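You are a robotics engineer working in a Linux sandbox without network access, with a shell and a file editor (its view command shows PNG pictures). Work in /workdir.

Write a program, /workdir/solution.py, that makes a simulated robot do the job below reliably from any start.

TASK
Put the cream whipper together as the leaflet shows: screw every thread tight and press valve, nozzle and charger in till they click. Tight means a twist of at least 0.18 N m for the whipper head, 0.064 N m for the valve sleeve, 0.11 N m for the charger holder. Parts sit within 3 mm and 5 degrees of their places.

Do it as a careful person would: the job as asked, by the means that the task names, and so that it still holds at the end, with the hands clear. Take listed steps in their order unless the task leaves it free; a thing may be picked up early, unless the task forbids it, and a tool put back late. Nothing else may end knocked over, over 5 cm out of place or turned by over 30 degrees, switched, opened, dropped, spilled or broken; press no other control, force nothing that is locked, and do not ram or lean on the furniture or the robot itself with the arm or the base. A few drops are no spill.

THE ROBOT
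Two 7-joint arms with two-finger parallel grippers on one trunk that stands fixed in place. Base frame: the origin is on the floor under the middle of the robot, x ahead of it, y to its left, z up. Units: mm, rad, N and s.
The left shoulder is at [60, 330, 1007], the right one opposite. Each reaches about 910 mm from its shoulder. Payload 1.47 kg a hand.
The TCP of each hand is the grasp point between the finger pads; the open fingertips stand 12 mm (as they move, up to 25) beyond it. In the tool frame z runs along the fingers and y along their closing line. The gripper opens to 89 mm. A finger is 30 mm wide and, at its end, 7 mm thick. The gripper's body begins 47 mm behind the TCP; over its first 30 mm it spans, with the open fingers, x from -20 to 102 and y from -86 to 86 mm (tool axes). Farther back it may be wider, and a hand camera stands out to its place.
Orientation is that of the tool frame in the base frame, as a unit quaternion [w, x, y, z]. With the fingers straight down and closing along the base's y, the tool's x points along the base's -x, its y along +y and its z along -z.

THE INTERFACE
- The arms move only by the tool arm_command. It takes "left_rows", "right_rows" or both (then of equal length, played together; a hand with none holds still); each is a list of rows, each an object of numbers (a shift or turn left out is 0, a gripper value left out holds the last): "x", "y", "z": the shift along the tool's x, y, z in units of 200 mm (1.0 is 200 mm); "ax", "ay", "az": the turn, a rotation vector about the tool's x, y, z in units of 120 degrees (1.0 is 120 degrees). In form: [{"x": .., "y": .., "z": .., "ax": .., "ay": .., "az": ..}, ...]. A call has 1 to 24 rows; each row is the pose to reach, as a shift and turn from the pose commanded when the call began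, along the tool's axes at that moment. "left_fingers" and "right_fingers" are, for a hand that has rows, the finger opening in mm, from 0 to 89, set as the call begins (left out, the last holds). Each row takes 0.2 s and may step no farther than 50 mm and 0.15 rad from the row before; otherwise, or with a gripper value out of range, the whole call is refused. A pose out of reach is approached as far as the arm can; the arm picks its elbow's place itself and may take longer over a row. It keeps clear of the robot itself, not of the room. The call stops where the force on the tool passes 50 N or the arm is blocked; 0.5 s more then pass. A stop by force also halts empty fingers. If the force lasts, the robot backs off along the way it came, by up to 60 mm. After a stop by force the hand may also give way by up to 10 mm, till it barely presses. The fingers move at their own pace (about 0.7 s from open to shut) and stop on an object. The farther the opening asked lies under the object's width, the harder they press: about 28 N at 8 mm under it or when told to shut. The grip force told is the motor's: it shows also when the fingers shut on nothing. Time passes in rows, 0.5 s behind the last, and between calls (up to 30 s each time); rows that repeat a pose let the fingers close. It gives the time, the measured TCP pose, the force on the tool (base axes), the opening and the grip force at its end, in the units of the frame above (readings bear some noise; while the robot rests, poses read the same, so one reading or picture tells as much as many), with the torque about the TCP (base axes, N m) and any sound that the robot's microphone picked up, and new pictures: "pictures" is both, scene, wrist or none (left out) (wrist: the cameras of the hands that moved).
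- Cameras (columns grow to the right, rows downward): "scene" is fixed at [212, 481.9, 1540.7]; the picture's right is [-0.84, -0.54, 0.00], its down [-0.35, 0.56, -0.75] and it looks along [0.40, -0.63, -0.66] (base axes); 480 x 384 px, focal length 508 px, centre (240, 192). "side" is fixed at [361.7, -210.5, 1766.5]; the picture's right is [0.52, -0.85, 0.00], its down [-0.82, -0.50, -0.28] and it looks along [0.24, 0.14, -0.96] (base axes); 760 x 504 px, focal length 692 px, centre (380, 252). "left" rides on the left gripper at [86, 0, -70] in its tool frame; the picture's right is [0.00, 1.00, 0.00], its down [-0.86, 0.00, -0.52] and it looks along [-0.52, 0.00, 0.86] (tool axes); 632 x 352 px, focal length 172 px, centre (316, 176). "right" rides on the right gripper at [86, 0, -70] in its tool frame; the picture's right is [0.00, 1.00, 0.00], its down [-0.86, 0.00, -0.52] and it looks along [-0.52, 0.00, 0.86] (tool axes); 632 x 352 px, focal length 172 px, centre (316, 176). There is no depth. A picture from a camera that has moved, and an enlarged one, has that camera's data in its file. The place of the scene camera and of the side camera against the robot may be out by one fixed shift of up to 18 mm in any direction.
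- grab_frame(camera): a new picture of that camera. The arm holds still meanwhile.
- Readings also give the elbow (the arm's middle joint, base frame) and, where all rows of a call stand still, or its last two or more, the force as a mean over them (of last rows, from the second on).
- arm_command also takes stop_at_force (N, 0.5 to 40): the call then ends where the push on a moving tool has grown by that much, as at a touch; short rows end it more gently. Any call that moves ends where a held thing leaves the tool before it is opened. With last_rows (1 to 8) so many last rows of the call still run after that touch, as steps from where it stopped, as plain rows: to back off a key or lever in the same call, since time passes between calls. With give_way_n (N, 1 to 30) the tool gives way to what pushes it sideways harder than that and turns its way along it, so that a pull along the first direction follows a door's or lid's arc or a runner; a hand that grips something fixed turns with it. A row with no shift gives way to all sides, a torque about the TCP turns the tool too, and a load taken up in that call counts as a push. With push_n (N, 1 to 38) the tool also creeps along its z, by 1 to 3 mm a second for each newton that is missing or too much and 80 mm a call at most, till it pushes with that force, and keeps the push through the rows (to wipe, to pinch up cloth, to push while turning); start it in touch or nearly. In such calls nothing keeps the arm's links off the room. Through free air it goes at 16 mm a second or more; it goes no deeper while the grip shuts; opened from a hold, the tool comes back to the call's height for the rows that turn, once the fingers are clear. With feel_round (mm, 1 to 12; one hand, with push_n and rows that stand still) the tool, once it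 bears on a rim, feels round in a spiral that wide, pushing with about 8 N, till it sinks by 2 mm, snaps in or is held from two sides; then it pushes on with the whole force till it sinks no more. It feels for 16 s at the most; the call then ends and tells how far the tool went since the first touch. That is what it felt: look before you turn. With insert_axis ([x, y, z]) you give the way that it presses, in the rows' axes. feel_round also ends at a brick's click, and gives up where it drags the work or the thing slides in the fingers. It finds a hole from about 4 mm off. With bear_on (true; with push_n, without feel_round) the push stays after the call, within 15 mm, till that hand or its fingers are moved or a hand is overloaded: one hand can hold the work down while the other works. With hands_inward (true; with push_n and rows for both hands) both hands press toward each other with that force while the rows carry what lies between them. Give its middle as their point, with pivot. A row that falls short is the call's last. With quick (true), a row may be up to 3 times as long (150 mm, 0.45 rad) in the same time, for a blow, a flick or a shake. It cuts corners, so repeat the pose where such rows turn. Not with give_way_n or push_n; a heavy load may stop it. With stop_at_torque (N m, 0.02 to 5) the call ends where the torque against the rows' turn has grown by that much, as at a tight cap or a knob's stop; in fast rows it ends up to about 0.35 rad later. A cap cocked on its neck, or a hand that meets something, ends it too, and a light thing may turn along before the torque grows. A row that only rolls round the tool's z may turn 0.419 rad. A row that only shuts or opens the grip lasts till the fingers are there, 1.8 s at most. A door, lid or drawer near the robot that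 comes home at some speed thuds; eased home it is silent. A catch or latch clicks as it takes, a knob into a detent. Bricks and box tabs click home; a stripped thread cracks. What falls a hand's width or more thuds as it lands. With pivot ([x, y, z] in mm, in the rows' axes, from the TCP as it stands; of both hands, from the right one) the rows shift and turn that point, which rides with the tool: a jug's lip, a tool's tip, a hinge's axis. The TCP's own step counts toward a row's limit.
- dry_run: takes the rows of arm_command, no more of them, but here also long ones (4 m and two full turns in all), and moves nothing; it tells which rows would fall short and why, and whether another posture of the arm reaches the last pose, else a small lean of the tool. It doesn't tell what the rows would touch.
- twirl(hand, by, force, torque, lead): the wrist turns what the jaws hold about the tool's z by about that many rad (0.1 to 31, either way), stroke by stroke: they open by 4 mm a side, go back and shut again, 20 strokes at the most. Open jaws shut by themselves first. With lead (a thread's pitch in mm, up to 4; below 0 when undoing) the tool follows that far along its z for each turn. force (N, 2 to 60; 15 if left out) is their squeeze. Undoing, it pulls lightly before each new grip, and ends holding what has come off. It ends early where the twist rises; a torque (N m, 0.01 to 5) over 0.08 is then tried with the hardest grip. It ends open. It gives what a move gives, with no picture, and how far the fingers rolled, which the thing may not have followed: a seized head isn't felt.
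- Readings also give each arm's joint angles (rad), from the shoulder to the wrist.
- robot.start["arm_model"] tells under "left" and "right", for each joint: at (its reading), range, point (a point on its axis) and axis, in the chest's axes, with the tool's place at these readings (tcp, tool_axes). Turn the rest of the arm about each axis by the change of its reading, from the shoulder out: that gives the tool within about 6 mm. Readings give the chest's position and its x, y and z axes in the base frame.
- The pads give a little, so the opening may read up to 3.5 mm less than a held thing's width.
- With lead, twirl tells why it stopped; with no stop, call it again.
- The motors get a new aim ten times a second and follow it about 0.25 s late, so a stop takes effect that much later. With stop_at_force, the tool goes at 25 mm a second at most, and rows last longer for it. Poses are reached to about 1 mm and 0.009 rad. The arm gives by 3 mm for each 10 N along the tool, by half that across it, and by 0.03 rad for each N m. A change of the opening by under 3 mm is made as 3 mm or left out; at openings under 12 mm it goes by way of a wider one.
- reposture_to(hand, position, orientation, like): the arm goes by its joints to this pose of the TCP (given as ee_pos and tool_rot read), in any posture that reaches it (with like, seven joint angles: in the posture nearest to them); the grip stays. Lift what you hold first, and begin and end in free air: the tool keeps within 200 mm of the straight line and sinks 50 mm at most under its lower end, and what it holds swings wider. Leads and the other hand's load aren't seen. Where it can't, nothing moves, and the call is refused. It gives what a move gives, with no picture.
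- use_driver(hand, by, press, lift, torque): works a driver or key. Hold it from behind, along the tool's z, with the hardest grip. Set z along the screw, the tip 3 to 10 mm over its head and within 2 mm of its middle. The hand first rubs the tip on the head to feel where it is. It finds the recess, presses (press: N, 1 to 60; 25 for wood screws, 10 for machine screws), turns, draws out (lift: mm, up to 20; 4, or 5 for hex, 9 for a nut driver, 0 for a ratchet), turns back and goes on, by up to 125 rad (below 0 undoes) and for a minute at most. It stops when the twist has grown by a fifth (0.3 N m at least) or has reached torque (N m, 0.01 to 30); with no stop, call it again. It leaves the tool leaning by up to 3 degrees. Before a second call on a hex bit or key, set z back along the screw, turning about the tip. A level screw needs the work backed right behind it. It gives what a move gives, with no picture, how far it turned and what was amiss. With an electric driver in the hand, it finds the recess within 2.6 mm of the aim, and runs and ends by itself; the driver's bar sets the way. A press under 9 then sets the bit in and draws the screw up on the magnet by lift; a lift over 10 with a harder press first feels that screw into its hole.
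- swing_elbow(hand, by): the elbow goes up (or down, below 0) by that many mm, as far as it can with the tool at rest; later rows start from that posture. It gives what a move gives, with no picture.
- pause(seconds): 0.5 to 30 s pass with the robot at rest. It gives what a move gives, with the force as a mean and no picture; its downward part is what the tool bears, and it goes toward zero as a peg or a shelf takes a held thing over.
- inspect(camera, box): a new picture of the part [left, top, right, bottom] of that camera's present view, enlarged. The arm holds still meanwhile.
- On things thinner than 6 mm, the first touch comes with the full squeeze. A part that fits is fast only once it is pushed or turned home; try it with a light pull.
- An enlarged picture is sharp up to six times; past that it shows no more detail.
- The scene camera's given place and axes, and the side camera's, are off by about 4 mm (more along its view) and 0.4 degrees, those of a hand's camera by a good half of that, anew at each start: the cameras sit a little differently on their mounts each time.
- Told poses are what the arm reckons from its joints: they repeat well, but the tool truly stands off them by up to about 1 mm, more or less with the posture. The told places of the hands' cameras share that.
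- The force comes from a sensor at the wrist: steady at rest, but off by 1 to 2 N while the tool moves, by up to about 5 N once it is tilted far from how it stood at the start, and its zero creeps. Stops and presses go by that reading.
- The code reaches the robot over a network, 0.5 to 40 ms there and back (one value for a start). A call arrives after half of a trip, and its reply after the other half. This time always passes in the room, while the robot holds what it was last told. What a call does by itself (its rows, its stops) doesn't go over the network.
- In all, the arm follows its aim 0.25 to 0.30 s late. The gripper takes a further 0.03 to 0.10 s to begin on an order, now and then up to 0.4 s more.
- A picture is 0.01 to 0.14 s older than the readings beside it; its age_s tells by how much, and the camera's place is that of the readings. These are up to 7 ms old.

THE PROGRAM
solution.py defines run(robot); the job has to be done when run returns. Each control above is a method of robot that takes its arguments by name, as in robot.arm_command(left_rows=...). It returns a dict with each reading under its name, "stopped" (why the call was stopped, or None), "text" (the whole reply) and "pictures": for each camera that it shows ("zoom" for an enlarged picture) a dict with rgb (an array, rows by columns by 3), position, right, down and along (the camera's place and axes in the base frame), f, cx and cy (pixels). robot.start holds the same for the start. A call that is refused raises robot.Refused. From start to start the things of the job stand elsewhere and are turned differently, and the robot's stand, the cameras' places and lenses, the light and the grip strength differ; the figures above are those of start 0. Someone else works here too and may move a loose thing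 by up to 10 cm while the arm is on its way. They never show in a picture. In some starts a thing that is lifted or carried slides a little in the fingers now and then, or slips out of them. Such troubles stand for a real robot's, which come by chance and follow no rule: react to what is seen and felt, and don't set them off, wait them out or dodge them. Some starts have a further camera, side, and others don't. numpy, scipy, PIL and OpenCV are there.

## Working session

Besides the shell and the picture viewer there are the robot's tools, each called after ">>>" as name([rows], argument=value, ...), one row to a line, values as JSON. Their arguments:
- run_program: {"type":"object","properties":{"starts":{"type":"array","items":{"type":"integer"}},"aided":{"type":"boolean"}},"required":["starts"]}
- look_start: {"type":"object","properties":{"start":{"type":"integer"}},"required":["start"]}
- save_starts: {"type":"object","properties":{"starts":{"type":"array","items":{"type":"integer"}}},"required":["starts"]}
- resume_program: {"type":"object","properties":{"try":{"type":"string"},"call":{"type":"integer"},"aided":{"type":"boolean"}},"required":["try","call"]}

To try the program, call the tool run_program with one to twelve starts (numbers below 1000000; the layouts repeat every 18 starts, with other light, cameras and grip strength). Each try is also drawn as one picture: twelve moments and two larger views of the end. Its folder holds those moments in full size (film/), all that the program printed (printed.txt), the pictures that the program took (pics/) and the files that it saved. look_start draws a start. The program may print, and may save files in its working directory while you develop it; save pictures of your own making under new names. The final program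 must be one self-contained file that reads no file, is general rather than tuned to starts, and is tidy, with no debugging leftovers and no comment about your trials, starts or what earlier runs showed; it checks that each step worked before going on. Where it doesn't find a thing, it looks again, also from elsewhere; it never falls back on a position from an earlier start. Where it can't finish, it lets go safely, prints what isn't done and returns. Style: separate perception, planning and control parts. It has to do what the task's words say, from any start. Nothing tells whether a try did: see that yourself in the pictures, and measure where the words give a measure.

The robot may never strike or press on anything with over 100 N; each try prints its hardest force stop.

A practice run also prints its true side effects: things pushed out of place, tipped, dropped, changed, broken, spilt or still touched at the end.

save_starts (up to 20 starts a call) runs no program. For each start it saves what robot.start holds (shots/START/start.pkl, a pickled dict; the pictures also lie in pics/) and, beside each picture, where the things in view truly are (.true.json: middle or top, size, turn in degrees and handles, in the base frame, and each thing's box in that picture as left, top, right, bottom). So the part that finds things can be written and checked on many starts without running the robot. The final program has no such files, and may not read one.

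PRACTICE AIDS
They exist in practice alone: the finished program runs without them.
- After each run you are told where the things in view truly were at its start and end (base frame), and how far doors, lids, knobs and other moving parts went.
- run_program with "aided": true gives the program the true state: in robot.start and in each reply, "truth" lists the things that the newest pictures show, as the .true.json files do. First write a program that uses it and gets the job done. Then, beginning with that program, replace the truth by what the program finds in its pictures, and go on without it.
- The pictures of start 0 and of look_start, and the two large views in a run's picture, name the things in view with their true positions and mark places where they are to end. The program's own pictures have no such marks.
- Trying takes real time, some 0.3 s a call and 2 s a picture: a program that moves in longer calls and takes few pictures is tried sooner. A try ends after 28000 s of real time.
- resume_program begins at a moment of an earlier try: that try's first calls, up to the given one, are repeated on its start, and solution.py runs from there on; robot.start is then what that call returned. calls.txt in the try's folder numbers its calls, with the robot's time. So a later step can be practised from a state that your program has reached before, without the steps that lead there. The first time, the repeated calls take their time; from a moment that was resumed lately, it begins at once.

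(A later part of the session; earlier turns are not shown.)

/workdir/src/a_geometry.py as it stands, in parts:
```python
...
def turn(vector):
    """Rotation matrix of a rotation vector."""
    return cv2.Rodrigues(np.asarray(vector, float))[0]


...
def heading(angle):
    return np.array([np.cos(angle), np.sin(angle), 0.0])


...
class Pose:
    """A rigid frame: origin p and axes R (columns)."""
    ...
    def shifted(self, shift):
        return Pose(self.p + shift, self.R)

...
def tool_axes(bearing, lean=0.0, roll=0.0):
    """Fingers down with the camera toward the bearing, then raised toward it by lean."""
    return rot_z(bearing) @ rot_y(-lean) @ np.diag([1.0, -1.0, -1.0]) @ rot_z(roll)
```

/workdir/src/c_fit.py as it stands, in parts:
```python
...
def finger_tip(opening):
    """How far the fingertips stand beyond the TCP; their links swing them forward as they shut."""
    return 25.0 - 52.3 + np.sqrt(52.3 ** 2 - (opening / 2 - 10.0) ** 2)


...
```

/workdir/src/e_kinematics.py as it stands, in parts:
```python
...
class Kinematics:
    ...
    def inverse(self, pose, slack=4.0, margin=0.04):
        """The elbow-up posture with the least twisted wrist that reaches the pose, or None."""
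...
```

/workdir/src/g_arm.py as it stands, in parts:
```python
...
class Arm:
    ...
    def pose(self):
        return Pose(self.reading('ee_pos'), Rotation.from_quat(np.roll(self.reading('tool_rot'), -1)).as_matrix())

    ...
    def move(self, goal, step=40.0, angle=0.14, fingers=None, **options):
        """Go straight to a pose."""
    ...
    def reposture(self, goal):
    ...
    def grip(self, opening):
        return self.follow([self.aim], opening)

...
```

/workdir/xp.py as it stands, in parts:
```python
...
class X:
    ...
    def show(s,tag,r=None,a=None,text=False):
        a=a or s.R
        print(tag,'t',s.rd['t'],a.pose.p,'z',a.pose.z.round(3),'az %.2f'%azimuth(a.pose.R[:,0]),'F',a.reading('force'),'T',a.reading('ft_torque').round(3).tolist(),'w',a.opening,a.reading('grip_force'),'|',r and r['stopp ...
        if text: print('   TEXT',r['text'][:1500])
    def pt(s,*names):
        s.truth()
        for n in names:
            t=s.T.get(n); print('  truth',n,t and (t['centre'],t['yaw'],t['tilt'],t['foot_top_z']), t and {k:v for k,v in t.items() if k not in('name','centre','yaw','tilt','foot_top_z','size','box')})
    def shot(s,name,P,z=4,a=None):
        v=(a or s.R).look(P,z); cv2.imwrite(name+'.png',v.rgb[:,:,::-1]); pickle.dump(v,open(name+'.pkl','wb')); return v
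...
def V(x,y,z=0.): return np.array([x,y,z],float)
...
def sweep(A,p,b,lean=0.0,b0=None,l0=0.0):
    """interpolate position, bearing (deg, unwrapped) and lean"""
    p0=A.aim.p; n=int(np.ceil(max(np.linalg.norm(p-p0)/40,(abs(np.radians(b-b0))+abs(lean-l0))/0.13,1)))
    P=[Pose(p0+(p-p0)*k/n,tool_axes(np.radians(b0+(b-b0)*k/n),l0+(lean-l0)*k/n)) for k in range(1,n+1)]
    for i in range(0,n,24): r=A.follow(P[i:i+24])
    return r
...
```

View /workdir/view/a.png

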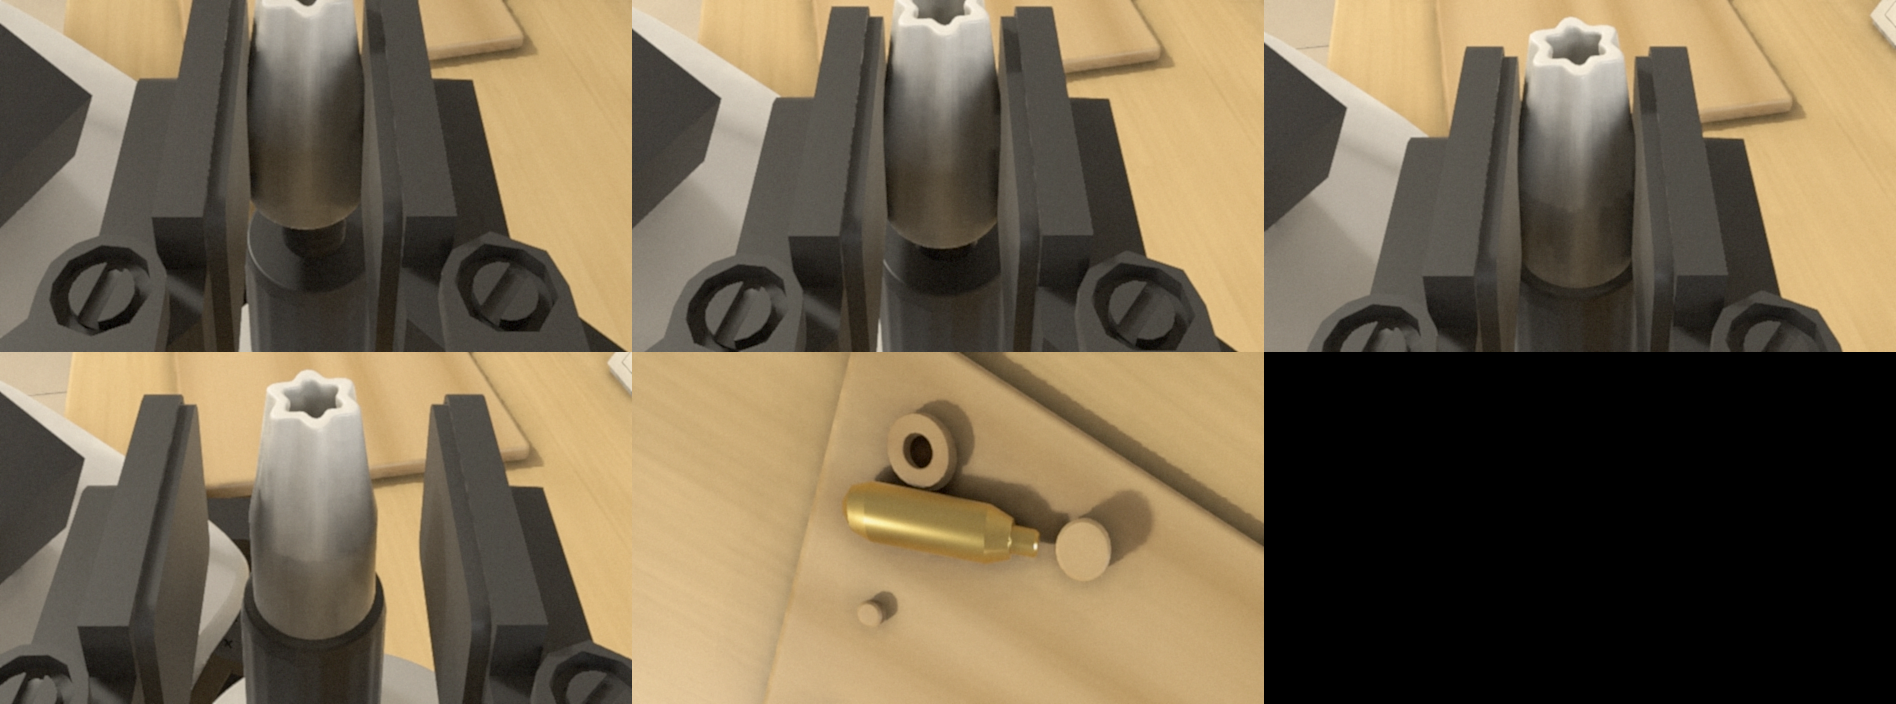

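```bash
cd /workdir; ls; ls src runs | head -80; wc -l src/*.py *.py
```

```text
__pycache__
base0.py
cal.pkl
collect1.py
dev.py
g.py
k0.py
k1.py
k2.py
k3.py
pics
runs
shots
solution.py
src
start0
t0.py
t1.py
view
xp.py
runs:
002_start1
003_start1
004_start3
005_start3
006_start0
006_start1
006_start2
006_start3
006_start4
006_start5
006_start6
006_start7
006_start8
007_start10
007_start11
007_start12
007_start13
007_start14
007_start15
007_start16
007_start17
007_start9
008_start3
009_start3
010_start3
011_start3
012_start3
013_start3
014_start3
015_start3
016_start3
017_start3
018_start3
019_start3
020_start3
021_start3
022_start3
023_start3
024_start3

src:
__pycache__
a_geometry.py
b_shapes.py
c_fit.py
e_kinematics.py
g_arm.py
   88 src/a_geometry.py
  104 src/b_shapes.py
   85 src/c_fit.py
   60 src/e_kinematics.py
   89 src/g_arm.py
   48 base0.py
   42 collect1.py
   52 dev.py
    6 g.py
   13 k0.py
   20 k1.py
   42 k2.py
   40 k3.py
   16 solution.py
    7 t0.py
   15 t1.py
   61 xp.py
  788 total
```

```bash
cd /workdir; cat src/a_geometry.py src/b_shapes.py src/c_fit.py
```

```text
import numpy as np
import cv2
from scipy import ndimage
from scipy.optimize import least_squares
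from scipy.spatial.transform import Rotation

UP = np.array([0.0, 0.0, 1.0])


def unit(v):
    v = np.asarray(v, float)
    return v / np.maximum(np.linalg.norm(v, axis=-1, keepdims=True), 1e-12)


def turn(vector):
    """Rotation matrix of a rotation vector."""
    return cv2.Rodrigues(np.asarray(vector, float))[0]


def turn_vector(matrix):
    return Rotation.from_matrix(matrix).as_rotvec()


def rot_y(angle):
    return turn([0.0, angle, 0.0])


def rot_z(angle):
    return turn([0.0, 0.0, angle])


def heading(angle):
    return np.array([np.cos(angle), np.sin(angle), 0.0])


def azimuth(v):
    return float(np.arctan2(v[1], v[0]))


def wrap(angle):
    return (angle + np.pi) % (2 * np.pi) - np.pi


def angle_between(a, b):
    return float(np.arccos(np.clip(unit(a) @ unit(b), -1.0, 1.0)))


def align(a, b):
    """The smallest rotation that takes direction a to direction b."""
    axis = np.cross(unit(a), unit(b))
    if np.linalg.norm(axis) < 1e-9:
        axis = np.cross(a, np.eye(3)[np.argmin(np.abs(a))])
    return turn(unit(axis) * angle_between(a, b))


class Pose:
    """A rigid frame: origin p and axes R (columns)."""

    def __init__(self, p, R=None):
        self.p = np.array(p, float)
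        self.R = np.eye(3) if R is None else np.array(R, float)

    def __mul__(self, other):
        return Pose(self.p + self.R @ other.p, self.R @ other.R)

    def __call__(self, points):
        return np.asarray(points, float) @ self.R.T + self.p

    def local(self, points):
        return (np.asarray(points, float) - self.p) @ self.R

    def inverse(self):
        return Pose(-self.R.T @ self.p, self.R.T)

    def shifted(self, shift):
        return Pose(self.p + shift, self.R)

    def turned(self, R, about):
        return Pose(about + R @ (self.p - about), R @ self.R)

    @property
    def z(self):
        return self.R[:, 2]


def tool_axes(bearing, lean=0.0, roll=0.0):
    """Fingers down with the camera toward the bearing, then raised toward it by lean."""
    return rot_z(bearing) @ rot_y(-lean) @ np.diag([1.0, -1.0, -1.0]) @ rot_z(roll)
from a_geometry import *
# ---8<---
class Solid:
    """A body of revolution given by (height, radius) rings, placed in its part's frame."""

    def __init__(self, rings, origin=(0, 0, 0), axis=UP, creases=()):
        self.heights, self.radii = np.array(rings, float).T
        self.frame = Pose(origin, align(UP, np.asarray(axis, float)))
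        self.creases = creases

    def distance(self, points):
        """Distance of points (part frame) from the surface, negative inside."""
        q = self.frame.local(points)
        radial = np.hypot(q[..., 0], q[..., 1]) - np.interp(q[..., 2], self.heights, self.radii)
        axial = np.maximum(self.heights[0] - q[..., 2], q[..., 2] - self.heights[-1])
        outside = np.hypot(np.maximum(radial, 0), np.maximum(axial, 0))
        return outside + np.minimum(np.maximum(radial, axial), 0)

    def edge_candidates(self, eye, spacing):
        """Points, tangents and outward directions of all curves that may show as an edge."""
        eye = self.frame.local(eye)
        rows = []
        rings = [(h, r, 0) for h, r in zip(self.heights, self.radii)] + [(h, r, 1) for h, r in self.creases]
        for height, radius, is_crease in rings:
            angle = np.linspace(0, 2 * np.pi, max(10, int(2 * np.pi * radius / spacing)), endpoint=False)
            c, s, o = np.cos(angle), np.sin(angle), 0 * angle
            rows.append(np.stack([radius * c, radius * s, o + height, -s, c, o, c, s, o, o + is_crease], 1))
        for h0, h1, r0, r1 in zip(self.heights, self.heights[1:], self.radii, self.radii[1:]):
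            cosine = (r0 + (r1 - r0) / (h1 - h0) * (eye[2] - h0)) / max(np.hypot(eye[0], eye[1]), 1e-6)
            if h1 - h0 < 0.9 * spacing or abs(cosine) >= 1:
                continue
            count = max(1, int((h1 - h0) / spacing))
            share = (np.arange(count) + 0.5) / count
            for sign in (1, -1):
                out = heading(azimuth(eye) + sign * np.arccos(cosine))
                a, b = r0 * out + h0 * UP, r1 * out + h1 * UP
                rest = np.tile(np.r_[unit(b - a), out, 0], (count, 1))
                rows.append(np.hstack([a + share[:, None] * (b - a), rest]))
        rows = np.vstack(rows)
        R = self.frame.R
        return self.frame(rows[:, :3]), rows[:, 3:6] @ R.T, rows[:, 6:9] @ R.T, rows[:, 9] > 0


def rod(start, end, radius):
    span = np.subtract(end, start)
    return Solid([(0, radius), (np.linalg.norm(span), radius)], start, unit(span))


class Shape:
    """A part: its z axis points up when it sits on the whipper, its origin is at its lower end."""

    STEPS = np.geomspace(0.4, 90.0, 22)

    def __init__(self, name, colour, solids, round_=True):
        self.name, self.colour, self.solids, self.round = name, colour, solids, round_
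        self.length = float(solids[0].heights[-1])
        self.radius = float(solids[0].radii.max())
        self.middle = 0.5 * self.length * UP

    def distance(self, points):
        return np.min([solid.distance(points) for solid in self.solids], axis=0)

    def hides(self, points, eye, sign=1.0):
        """Which points (part frame) have the part between them and the eye (or behind, sign -1)."""
        rays = points[:, None] + sign * self.STEPS[:, None] * unit(eye - points)[:, None]
        return self.distance(rays).min(axis=1) < -0.06

    def outline(self, pose, eye, spacing):
        """The visible edges from an eye point: points, tangents, outward directions, crease flags."""
        eye = pose.local(eye)
        found = []
        for solid in self.solids:
            points, tangents, outward, crease = solid.edge_candidates(eye, spacing)
            behind = points[:, None] - self.STEPS[:, None] * unit(eye - points)[:, None]
            beyond = solid.distance(behind)
            on_outline = beyond.min(axis=1) > -0.06
            keep = (crease | on_outline) & ~self.hides(points, eye)
            normal = np.cross(tangents, unit(eye - points))
            probe = solid.distance(points + 0.3 * unit(normal)) - solid.distance(points - 0.3 * unit(normal))
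            side = np.where(crease | (np.abs(probe) < 0.02), np.sum(normal * outward, 1), probe)
            outward = unit(normal) * np.where(side < 0, -1.0, 1.0)[:, None]
            found.append((points[keep], tangents[keep], outward[keep], crease[keep]))
        points, tangents, outward, crease = (np.concatenate(column) for column in zip(*found))
        return pose(points), tangents @ pose.R.T, outward @ pose.R.T, crease


VALVE_BOSS = np.array([-16.0, 0.0, 40.0])
CHARGER_BOSS = np.array([15.0, 0.0, 40.0])

BOTTLE = Shape('bottle', 'steel', [Solid([(0, 31), (100, 30.7), (118, 21), (135, 21)],
                                         creases=[(135, 17), (10, 31), (100, 30.7), (135, 21)])])
SEAL = Shape('seal', 'red', [Solid([(0, 16.3), (7, 16.5), (7.01, 21), (10, 21)], creases=[(10, 12.5)])])
HEAD = Shape('head', 'steel', [
    Solid([(0, 28), (28, 27.7)], creases=[(28, 27.7)]),
    Solid([(-12, 7), (-0.8, 7), (0, 6.3)], VALVE_BOSS),
    Solid([(-12, 9), (-0.8, 9), (0, 8.3)], CHARGER_BOSS),
    rod((0, 12, 31), (0, 33, 33), 3.2),
    rod((0, 35, 30), (0, 45, 10), 3.2)], round_=False)
VALVE = Shape('valve', 'blue', [Solid([(0, 3), (1.3, 4), (10, 4), (10.01, 6.8), (21, 6.8), (22, 6)])])
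SLEEVE = Shape('sleeve', 'black', [Solid([(0, 11), (25, 11), (28, 10.3), (28.01, 5), (35, 5), (36, 4.2)])])
NOZZLE = Shape('nozzle', 'white', [Solid([(0, 9), (16, 9), (36, 5.8)])])
CHARGER = Shape('charger', 'gold', [Solid([(0, 3.6), (0.7, 4.25), (8, 4.25), (8.01, 6), (16, 9), (56, 9),
                                           (62, 7), (65, 2.5)])])
HOLDER = Shape('holder', 'black', [Solid([(0, 13.3), (70, 13.3), (75, 11)])])
from b_shapes import *
# ---8<---
CAMERA_MOUNT = Pose([85.5, 0.0, -69.45], rot_y(-np.radians(31.12)) @ rot_z(np.pi / 2))
FRAME_SIZE = np.array([632.0, 352.0])
FOCAL_LENGTH = 172.0


def finger_tip(opening):
    """How far the fingertips stand beyond the TCP; their links swing them forward as they shut."""
    return 25.0 - 52.3 + np.sqrt(52.3 ** 2 - (opening / 2 - 10.0) ** 2)


class View:
    """A picture from a hand camera, with the tool's pose and the opening at that moment."""

    def __init__(self, picture, tcp, opening, mount):
        axes = np.stack([picture[key] for key in ('right', 'down', 'along')], 1)
        self.tool = Pose(tcp, Rotation.from_matrix(axes).as_matrix() @ CAMERA_MOUNT.R.T)
        self.opening = opening
        self.camera = self.tool * mount
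        self.f = float(picture['f'])
        self.centre = np.array([picture['cx'], picture['cy']], float) - 0.5
        self.rgb = np.asarray(picture['rgb'])
        self.log = np.log(cv2.GaussianBlur(self.rgb.astype(np.float32), (0, 0), 0.9) + 6.0)
        self.maps = {}

    def project(self, points):
        q = self.camera.local(points)
        return self.centre + self.f * q[..., :2] / np.maximum(q[..., 2:], 1.0)

    def on_level(self, pixels, height):
        q = (np.asarray(pixels, float) - self.centre) / self.f
        rays = np.concatenate([q, np.ones_like(q[..., :1])], -1) @ self.camera.R.T
        return self.camera.p + rays * (height - self.camera.p[2]) / rays[..., 2:]

    def scale(self, point):
        """Pixels per millimetre at a point."""
        return self.f / max(self.camera.local(point)[2], 1.0)

    def contains(self, pixels, border=3):
        height, width = self.rgb.shape[:2]
        u, v = pixels[..., 0], pixels[..., 1]
        return (u > border) & (u < width - 1 - border) & (v > border) & (v < height - 1 - border)

    def behind_hand(self, points, margin=0.8):
        """Which points the camera's own fingers and gripper hide."""
        eye, q = self.tool.local(self.camera.p), self.tool.local(points)
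        q, half, tip = q - eye, self.opening / 2, finger_tip(self.opening)
        hidden = np.zeros(q.shape[:-1], bool)
        boxes = [((-15, half, tip - 42), (15, half + 6.5, tip)), ((-8, half, tip - 45), (8, half + 12.5, tip - 9)),
                 ((-16, half - 4, tip - 80), (16, half + 44, tip - 40)), ((-40, -1, -160), (21, 55, -46))]
        for low, high in boxes:
            for side in ([1, 1, 1], [1, -1, 1]):
                with np.errstate(divide='ignore', invalid='ignore'):
                    a = ((np.array(low) - margin) * side - eye) / q
                    b = ((np.array(high) + margin) * side - eye) / q
                enter, leave = np.minimum(a, b).max(-1), np.maximum(a, b).min(-1)
                hidden |= (enter < leave) & (enter > 0) & (enter < 1)
        return hidden


def sample(image, pixels):
    grid = np.asarray(pixels, np.float32).reshape(len(pixels), -1, 2)
    values = cv2.remap(image, grid, None, cv2.INTER_LINEAR, borderMode=cv2.BORDER_REPLICATE)
    return values.reshape(np.shape(pixels)[:-1] + image.shape[2:])


def stitch(whole, tiles):
    """Join enlarged tiles into one picture, evening out their exposures against the whole frame."""
    corners = np.array([[-tile['cx'], -tile['cy']] for tile in tiles])
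    origin = corners.min(0)
    height, width = tiles[0]['rgb'].shape[:2]
    places = np.round(corners - origin).astype(int)
    rgb = np.zeros((places[:, 1].max() + height, places[:, 0].max() + width, 3), np.float32)
    filled = np.zeros(rgb.shape[:2], bool)
    for tile, (u, v) in zip(tiles, places):
        k = whole['f'] / tile['f']
        left, top = whole['cx'] - k * tile['cx'], whole['cy'] - k * tile['cy']
        same = cv2.getRectSubPix(whole['rgb'], (int(k * width), int(k * height)),
                                 (left + k * width / 2 - 0.5, top + k * height / 2 - 0.5))
        gain = same.mean((0, 1)) / np.maximum(tile['rgb'].mean((0, 1)), 1.0)
        rgb[v:v + height, u:u + width] = tile['rgb'] * gain
        filled[v:v + height, u:u + width] = True
    rgb[~filled] = cv2.dilate(rgb, np.ones((5, 5)))[~filled]
    return dict(tiles[0], rgb=np.clip(rgb, 0, 255).astype(np.uint8), cx=-origin[0], cy=-origin[1])
```

```bash
cd /workdir; cat src/e_kinematics.py src/g_arm.py xp.py solution.py dev.py g.py
```

```text
from a_geometry import *
# ---8<---
class Kinematics:
    """One arm's geometry, taken from the robot's arm model."""

    def __init__(self, model, chest):
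        self.limits = np.array(model['range'])
        frame, points, axes = Pose(chest.p, chest.R), [], []
        for point, axis, reading in zip(np.array(model['point']), unit(model['axis']), model['at']):
            points.append(frame(point))
            axes.append(frame.R @ axis)
            frame = frame * Pose([0, 0, 0]).turned(turn(-reading * axis), point)
        self.points, self.axes = np.array(points), np.array(axes)
        self.tool = frame * Pose(model['tcp'], np.array(model['tool_axes']).T)
        self.signs = np.sign(self.axes.sum(axis=1))
        self.shoulder = self.points[1]
        self.upper = (self.points[3] - self.points[1])[[0, 2]]
        self.fore = (self.points[5] - self.points[3])[[0, 2]]
        self.offset, _, self.length = (self.tool.p - self.points[5]) * [-1, 1, 1]

    def forward(self, joints):
        """The tool's pose and the places of the seven joints."""
        frame, points = Pose([0, 0, 0]), []
        for point, axis, angle in zip(self.points, self.axes, joints):
            points.append(frame(point))
            frame = frame * Pose([0, 0, 0]).turned(turn(angle * axis), point)
        return frame * self.tool, np.array(points)

    def _chain(self, pose, spin):
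        """Joints for given angles of the last joint, with the elbow straight above the arm."""
        across = np.outer(np.cos(spin), -pose.R[:, 0]) + np.outer(np.sin(spin), pose.R[:, 1])
        wrist = pose.p - self.length * pose.z + self.offset * across - self.shoulder
        a, b = np.linalg.norm(self.upper), np.linalg.norm(self.fore)
        span = np.linalg.norm(wrist, axis=1)
        slope = np.arctan2(np.hypot(wrist[:, 0], wrist[:, 1]), wrist[:, 2])
        rise = np.arccos(np.clip((a * a + span ** 2 - b * b) / (2 * a * span), -1, 1))
        drop = np.arccos(np.clip((b * b + span ** 2 - a * a) / (2 * b * span), -1, 1))
        q1 = np.arctan2(wrist[:, 1], wrist[:, 0])
        q2 = slope - rise - np.arctan2(*self.upper)
        pitch = slope + drop - np.arctan2(*self.fore)
        along = np.stack([np.sin(pitch) * np.cos(q1), np.sin(pitch) * np.sin(q1), np.cos(pitch)], 1)
        side = np.stack([-np.sin(q1), np.cos(q1), 0 * q1], 1)
        hinge = np.cross(pose.z, across)
        q5 = np.arctan2(-np.sum(hinge * np.cross(side, along), 1), np.sum(hinge * side, 1))
        q6 = np.arctan2(-np.sum(along * across, 1), along @ pose.z)
        joints = np.stack([q1, q2, 0 * q1, pitch - q2, q5, q6, wrap(spin)], 1) * self.signs
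        return joints, np.sum(hinge * along, 1), a + b - span

    def inverse(self, pose, slack=4.0, margin=0.04):
        """The elbow-up posture with the least twisted wrist that reaches the pose, or None."""
        spin = np.linspace(-np.pi, np.pi, 49)
        _, miss, _ = self._chain(pose, spin)
        i = np.flatnonzero(miss[:-1] * miss[1:] <= 0)
        if not len(i):
            return None
        roots = spin[i] + (spin[1] - spin[0]) * miss[i] / (miss[i] - miss[i + 1] + 1e-12)
        joints, _, spare = self._chain(pose, roots)
        good = (spare > slack) & (np.abs(joints[:, 5]) > 0.25) & (np.abs(joints[:, 4]) < 2.0)
        good &= np.all((joints > self.limits[:, 0] + margin) & (joints < self.limits[:, 1] - margin), 1)
        return joints[good][np.argmin(np.abs(joints[good, 4]))] if good.any() else None
from c_fit import *
from e_kinematics import *
# ---8<---
class Setback(Exception):
    """A step went wrong in a way that a fresh look and another try may mend."""


class Arm:
    """Moves one arm to absolute poses and takes pictures with its hand camera."""

    def __init__(self, robot, side, readings):
        self.robot, self.side, self.readings = robot, side, readings
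        chest = Pose(readings['chest position'], np.array(readings['chest axes']).T)
        self.kinematics = Kinematics(readings['arm_model'][side], chest)
        self.mount = CAMERA_MOUNT
        self.aim = self.pose

    def reading(self, name):
        return np.array(self.readings[f'{self.side}_{name}'], float)

    @property
    def pose(self):
        return Pose(self.reading('ee_pos'), Rotation.from_quat(np.roll(self.reading('tool_rot'), -1)).as_matrix())

    @property
    def opening(self):
        return float(self.reading('grip_width'))

    def call(self, name, **arguments):
        try:
            reply = getattr(self.robot, name)(**arguments)
        except self.robot.Refused as reason:
            raise Setback(f'{name} was refused: {reason}') from None
        self.readings.update(reply)
        return reply

    def follow(self, poses, fingers=None, **options):
        """Play poses as the rows of one call."""
        rows = []
        for pose in poses:
            step = self.aim.inverse() * pose
            values = np.r_[step.p / 200.0, turn_vector(step.R) / np.radians(120.0)]
            rows.append(dict(zip(('x', 'y', 'z', 'ax', 'ay', 'az'), values.tolist())))
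        options[f'{self.side}_rows'] = rows
        if fingers is not None:
            options[f'{self.side}_fingers'] = float(np.clip(fingers, 0.0, 89.0))
        reply = self.call('arm_command', **options)
        self.aim = poses[-1]
        strayed = np.linalg.norm(self.aim.p - self.pose.p) > 1.8 + 0.4 * np.linalg.norm(self.reading('force'))
        if reply['stopped'] or 'push_n' in options or strayed:
            self.aim = self.pose
        return reply

    def move(self, goal, step=40.0, angle=0.14, fingers=None, **options):
        """Go straight to a pose."""
        start, twist = self.aim, turn_vector(goal.R @ self.aim.R.T)
        count = int(np.ceil(max(np.linalg.norm(goal.p - start.p) / step, np.linalg.norm(twist) / angle, 1.0)))
        poses = [Pose(start.p + k / count * (goal.p - start.p), turn(k / count * twist) @ start.R)
                 for k in range(1, count + 1)]
        for first in range(0, count, 24):
            reply = self.follow(poses[first:first + 24], fingers, **options)
            if reply['stopped']:
                break
        return reply

    def reposture(self, goal):
        joints = self.kinematics.inverse(goal)
        if joints is None:
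            raise Setback('a pose is out of reach')
        reply = self.call('reposture_to', hand=self.side, position=goal.p.tolist(), like=joints.tolist(),
                          orientation=np.roll(Rotation.from_matrix(goal.R).as_quat(), 1).tolist())
        self.aim = self.pose if reply['stopped'] else goal
        return reply

    def grip(self, opening):
        return self.follow([self.aim], opening)

    def picture(self, box):
        return self.call('inspect', camera=self.side, box=[float(edge) for edge in box])['pictures']['zoom']

    def view(self, picture):
        return View(picture, self.pose.p, self.opening, self.mount)

    def look(self, point, zoom):
        """An enlarged picture centred on a point."""
        q = (self.pose * self.mount).local(point)
        half = FRAME_SIZE / zoom / 2
        centre = np.clip(FRAME_SIZE / 2 + FOCAL_LENGTH * q[:2] / max(q[2], 1.0), half, FRAME_SIZE - half)
        return self.view(self.picture(np.r_[centre - half, centre + half]))
import sys; sys.path[:0]=['/workdir','/workdir/src']
from g_arm import *
import dev,pickle
np.set_printoptions(precision=2,suppress=True,linewidth=200)
class X:
    def __init__(s,robot,start):
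        s.rd=dict(dev.load(start)); s.rd.update(robot.start); s.robot=robot
        s.R=Arm(robot,'right',s.rd); s.L=Arm(robot,'left',s.rd); s.T={}; s.n=0
    def truth(s):
        r=s.R.call('grab_frame',camera='scene')
        for t in r.get('truth',[]): s.T[t['name'].split()[-1]]=t
        return s.T
    def show(s,tag,r=None,a=None,text=False):
        a=a or s.R
        print(tag,'t',s.rd['t'],a.pose.p,'z',a.pose.z.round(3),'az %.2f'%azimuth(a.pose.R[:,0]),'F',a.reading('force'),'T',a.reading('ft_torque').round(3).tolist(),'w',a.opening,a.reading('grip_force'),'|',r and r['stopped'] and r['stopped'][:150],'|',r and {k:v for k,v in r.items() if k not in('text','pictures','truth','stopped','t') and not k.startswith(('left','right','chest','stop'))})
        if text: print('   TEXT',r['text'][:1500])
    def pt(s,*names):
        s.truth()
        for n in names:
            t=s.T.get(n); print('  truth',n,t and (t['centre'],t['yaw'],t['tilt'],t['foot_top_z']), t and {k:v for k,v in t.items() if k not in('name','centre','yaw','tilt','foot_top_z','size','box')})
    def shot(s,name,P,z=4,a=None):
        v=(a or s.R).look(P,z); cv2.imwrite(name+'.png',v.rgb[:,:,::-1]); pickle.dump(v,open(name+'.pkl','wb')); return v
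def roll(a,t,lead=0): return a*Pose([0,0,lead*t/2/np.pi],rot_z(t))
def V(x,y,z=0.): return np.array([x,y,z],float)
SITE=V(590,-320)
def pick(x,A,c,az,r,xoff=0,floor=780,op=None):
    """c centre of part; the pad's middle lies xoff toward the part's top"""
    Rv=tool_axes(np.radians(az)); p=V(*c[:2])+heading(np.radians(az))*xoff
    g=Pose(p+[0,0,floor+1.5+finger_tip(2*r)],Rv)
    x.show('above',A.reposture(g.shifted([0,0,90])),A)
    A.move(g,fingers=op or 2*r+14); x.show('grip',A.grip(max(0,2*r-10)),A)
    held=A.pose.inverse()*Pose(V(*c[:2],floor+r),align(UP,heading(np.radians(az))))
    held.p[1]=0
    x.show('lift',A.move(g.shifted([0,0,45])),A); return held
def put(x,A,p,az,r,floor):
    g=Pose(p+[0,0,floor+1.5+finger_tip(2*r)],tool_axes(np.radians(az)))
    A.move(g.shifted([0,0,35])); x.show('down',A.move(g),A); A.grip(2*r+12); A.move(g.shifted([0,0,110]))
def hold(x,b):
    L=x.L; Rl=tool_axes(np.radians(-40),np.radians(68),np.pi); g=Pose(V(*b[:2],871)-13*Rl[:,2],Rl)
    L.grip(80); L.move(g,step=3); x.show('L',L.grip(45),L)
def side_pose(held,target,bearing=80):
    """tool pose that puts the held part's middle at target, axis up"""
    Rt=tool_axes(np.radians(bearing),np.pi/2); Rt=align(Rt@held.z,UP)@Rt
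    return Pose(target-Rt@held.p,Rt)
def fetch(x,c,az,r,xoff,floor,target):
    R=x.R; held=pick(x,R,c,az,r,xoff=xoff,floor=floor); R.move(R.aim.shifted([0,0,190]))
    g=side_pose(held,target); x.show('side',R.reposture(g.shifted(V(0,-60,50)))); x.show('over',R.move(g))
def leave(x):
    R=x.R; R.move(R.aim.shifted(-60*R.aim.z+V(0,0,20))); R.move(R.aim.shifted(V(0,0,60)))
def sweep(A,p,b,lean=0.0,b0=None,l0=0.0):
    """interpolate position, bearing (deg, unwrapped) and lean"""
    p0=A.aim.p; n=int(np.ceil(max(np.linalg.norm(p-p0)/40,(abs(np.radians(b-b0))+abs(lean-l0))/0.13,1)))
    P=[Pose(p0+(p-p0)*k/n,tool_axes(np.radians(b0+(b-b0)*k/n),l0+(lean-l0)*k/n)) for k in range(1,n+1)]
    for i in range(0,n,24): r=A.follow(P[i:i+24])
    return r
def fetch(x,c,az,r,xoff,floor,target,b=80):
    R=x.R; held=pick(x,R,c,az,r,xoff=xoff,floor=floor)
    x.show('w1',sweep(R,V(700,-200,865),az/2,b0=az))
    x.show('w2',sweep(R,V(700,-400,865),0,b0=az/2))
    x.show('w3',sweep(R,V(620,-450,930),b,b0=0))
    g=side_pose(held,target,b); x.show('side',sweep(R,g.p+V(0,-60,20),b,np.pi/2,b0=b)); x.show('over',R.move(g))
import sys; sys.path[:0]=['/workdir']
from xp import *
def run(robot):
    x=X(robot,3); R,L=x.R,x.L
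    R.grip(89); R.move(R.aim.shifted([0,0,60])); L.grip(75); x.pt('head','bottle'); b=V(*x.T['bottle']['centre'][:2]); yaw=x.T['head']['yaw']
    sweep(R,b+V(0,0,1030),yaw+90-180,b0=-34); R.move(Pose(b+V(0,0,912+22),tool_axes(np.radians(yaw-90)))); x.show('grip',R.grip(45))
    R.move(R.aim.shifted([0,0,2.5])); sweep(R,R.aim.p,-190,b0=yaw-90) if False else sweep(R,R.aim.p,-170,b0=yaw-90); R.move(R.aim.shifted([0,0,-2.5]),step=1); L.grip(45); R.grip(89); R.move(R.aim.shifted([0,0,110]))
    x.pt('head','bottle','sleeve')
    R.reposture(Pose(V(650,-250,1080),tool_axes(0)))
    s=V(*x.T['sleeve']['centre'][:2],956)
    fetch(x,V(531,66),82,9,-1,780,s+V(0,0,8+18+4)); x.pt('nozzle','sleeve'); x.shot('v0',s+V(0,0,15),5)
    x.show('down',R.move(R.aim.shifted([0,0,-14]),step=1,stop_at_force=3)); x.pt('nozzle'); x.shot('v1',s+V(0,0,15),5)
    r=R.follow([R.aim],push_n=12,feel_round=3,insert_axis=[-1,0,0]); x.show('feel',r);  x.pt('nozzle','sleeve'); x.shot('v2',s+V(0,0,15),5)
    x.show('open',R.grip(32)); x.pt('nozzle'); x.shot('v3',s+V(0,0,15),5)
    leave(x); R.reposture(Pose(V(650,-250,1100),tool_axes(0))); x.pt('charger','head','bottle')
    R.reposture(Pose(V(640,0,1000),tool_axes(0.5))); x.shot('c',V(683,89,799),4)
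import pickle,json,glob,numpy as np,cv2
def load(s): return pickle.load(open(f'/workdir/shots/{s}/start.pkl','rb'))
def truth(s):
    T={}
    for f in glob.glob(f'/workdir/shots/{s}/pics/*.true.json'):
        for t in json.load(open(f))['things']: T[t['name']]=t
    return T
def proj(p,X):
    d=np.asarray(X,float)-np.asarray(p['position'])
    z=d@np.asarray(p['along'])
    return np.stack([p['cx']+p['f']*(d@np.asarray(p['right']))/z,p['cy']+p['f']*(d@np.asarray(p['down']))/z],-1)
def ortho(p,z=780,xr=(350,1000),yr=(-500,600),res=2):
    xs=np.arange(xr[1],xr[0],-res);ys=np.arange(yr[1],yr[0],-res)
    X=np.stack(np.broadcast_arrays(xs[:,None],ys[None],z),-1)
    uv=proj(p,X).astype(np.float32)-0.5
    return cv2.remap(p['rgb'],uv[...,0],uv[...,1],cv2.INTER_LINEAR)
def grid(ims,n):
    h=max(i.shape[0] for i in ims);w=max(i.shape[1] for i in ims)
    ims=[np.pad(i,((0,h-i.shape[0]),(0,w-i.shape[1]),(0,0))) for i in ims]
    while len(ims)%n: ims.append(np.zeros_like(ims[0]))
    return np.vstack([np.hstack(ims[i:i+n]) for i in range(0,len(ims),n)])
def save(name,rgb): cv2.imwrite(f'/workdir/view/{name}.png',np.ascontiguousarray(rgb[:,:,::-1]))
def pic(path):
    p=json.load(open(path.replace('.png','.json')))
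    p={k:(np.array(v) if isinstance(v,list) else v) for k,v in p.items()}
    p['rgb']=cv2.imread(path)[:,:,::-1].copy();return p
def plane(p,o,ex,ey,xr,yr,res,step=10,lab=True):
    xs=np.arange(xr[0],xr[1],res);ys=np.arange(yr[0],yr[1],res)
    X=np.asarray(o,float)+xs[None,:,None]*np.asarray(ex)+ys[:,None,None]*np.asarray(ey)
    uv=proj(p,X).astype(np.float32)-0.5
    im=cv2.remap(p['rgb'],uv[...,0],uv[...,1],cv2.INTER_CUBIC)
    im=(255*(im/255.)**0.6).astype(np.uint8);ov=im.copy()
    for x in np.arange(np.ceil(xr[0]/step)*step,xr[1],step):
        u=int(round((x-xr[0])/res));cv2.line(ov,(u,0),(u,im.shape[0]),(0,255,255),1)
        if lab:cv2.putText(im,'%g'%x,(u+1,10),0,0.33,(255,255,0),1)
    for y in np.arange(np.ceil(yr[0]/step)*step,yr[1],step):
        v=int(round((y-yr[0])/res));cv2.line(ov,(0,v),(im.shape[1],v),(0,255,255),1)
        if lab:cv2.putText(im,'%g'%y,(0,v-1),0,0.33,(255,255,0),1)
    return cv2.addWeighted(im,0.75,ov,0.25,0)
def pk(f): return pickle.load(open(f,'rb'))
def data(s): return pk(f'/workdir/runs/00{6 if s<9 else 7}_start{s}/data.pkl')
def mk(p,mount=None):
    from c_fit import View,CAMERA_MOUNT
    return View(p,p['tcp'][0],p.get('w',88.8),mount or CAMERA_MOUNT)
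def mosaic(D,h,mount=None):
    from c_fit import stitch
    return mk(stitch(D[h+'_full'],D[h+'_tiles']),mount)
def top(v,z=790,xr=(380,900),yr=(-450,480),res=1.0):
    xs=np.arange(xr[1],xr[0],-res);ys=np.arange(yr[1],yr[0],-res)
    X=np.stack(np.broadcast_arrays(xs[:,None],ys[None],z),-1)
    return cv2.remap(v.rgb,v.project(X).astype(np.float32),None,cv2.INTER_LINEAR)
import sys; sys.path.insert(0,'/workdir/src'); np.set_printoptions(precision=2,suppress=True)
import sys,cv2
from dev import *
d=sys.argv[1]; n=int(sys.argv[2])
ims=[cv2.imread(f'runs/{d}/{k}.png')[:,:,::-1] for k in sys.argv[3:]]
ims=[(255*(i/255.)**0.75).astype(np.uint8) for i in ims]
save('a',grid(ims,n))
```

```bash
cd /workdir; cat > solution.py <<'EOF'
import sys; sys.path[:0]=['/workdir']
from xp import *
def run(robot):
    x=X(robot,3); R,L=x.R,x.L
    x.pt('charger','head','holder','bottle')
    c=V(*x.T['charger']['centre']); az=np.radians(109)
    for lean in np.radians([0,4,8,12,16,20]):
        Rv=turn(lean*np.cross(heading(np.radians(34)),UP))@tool_axes(az)
        tip=c+heading(az)*10+V(0,0,-5)
        g=Pose(tip-Rv[:,2]*finger_tip(18),Rv)
        if R.kinematics.inverse(g,slack=8) is not None and R.kinematics.inverse(g.shifted(V(0,0,50)),slack=8) is not None: break
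    print('lean',np.degrees(lean),g.z)
    x.show('above',R.reposture(g.shifted([0,0,60]))); R.grip(32)
    x.shot('v0',c,4)
    x.show('down',R.move(g,step=5,stop_at_force=6)); x.show('grip',R.grip(8)); x.pt('charger')
    x.show('lift',R.move(R.aim.shifted([0,0,45]))); x.pt('charger'); x.shot('v1',c+V(0,0,45),4)
    x.show('w0',R.move(Pose(V(660,-40,865),tool_axes(np.radians(90)))))
    x.show('w1',sweep(R,V(700,-200,865),45,b0=90))
    x.show('w2',sweep(R,V(700,-400,865),0,b0=45))
    x.show('w3',sweep(R,V(620,-450,930),80,b0=0)); x.pt('charger','head')
    x.show('side',sweep(R,V(575,-430,1010),80,np.pi/2,b0=80)); x.pt('charger','head')
    x.shot('v2',R.pose.p,3)
EOF
```

```text
(no output)
```

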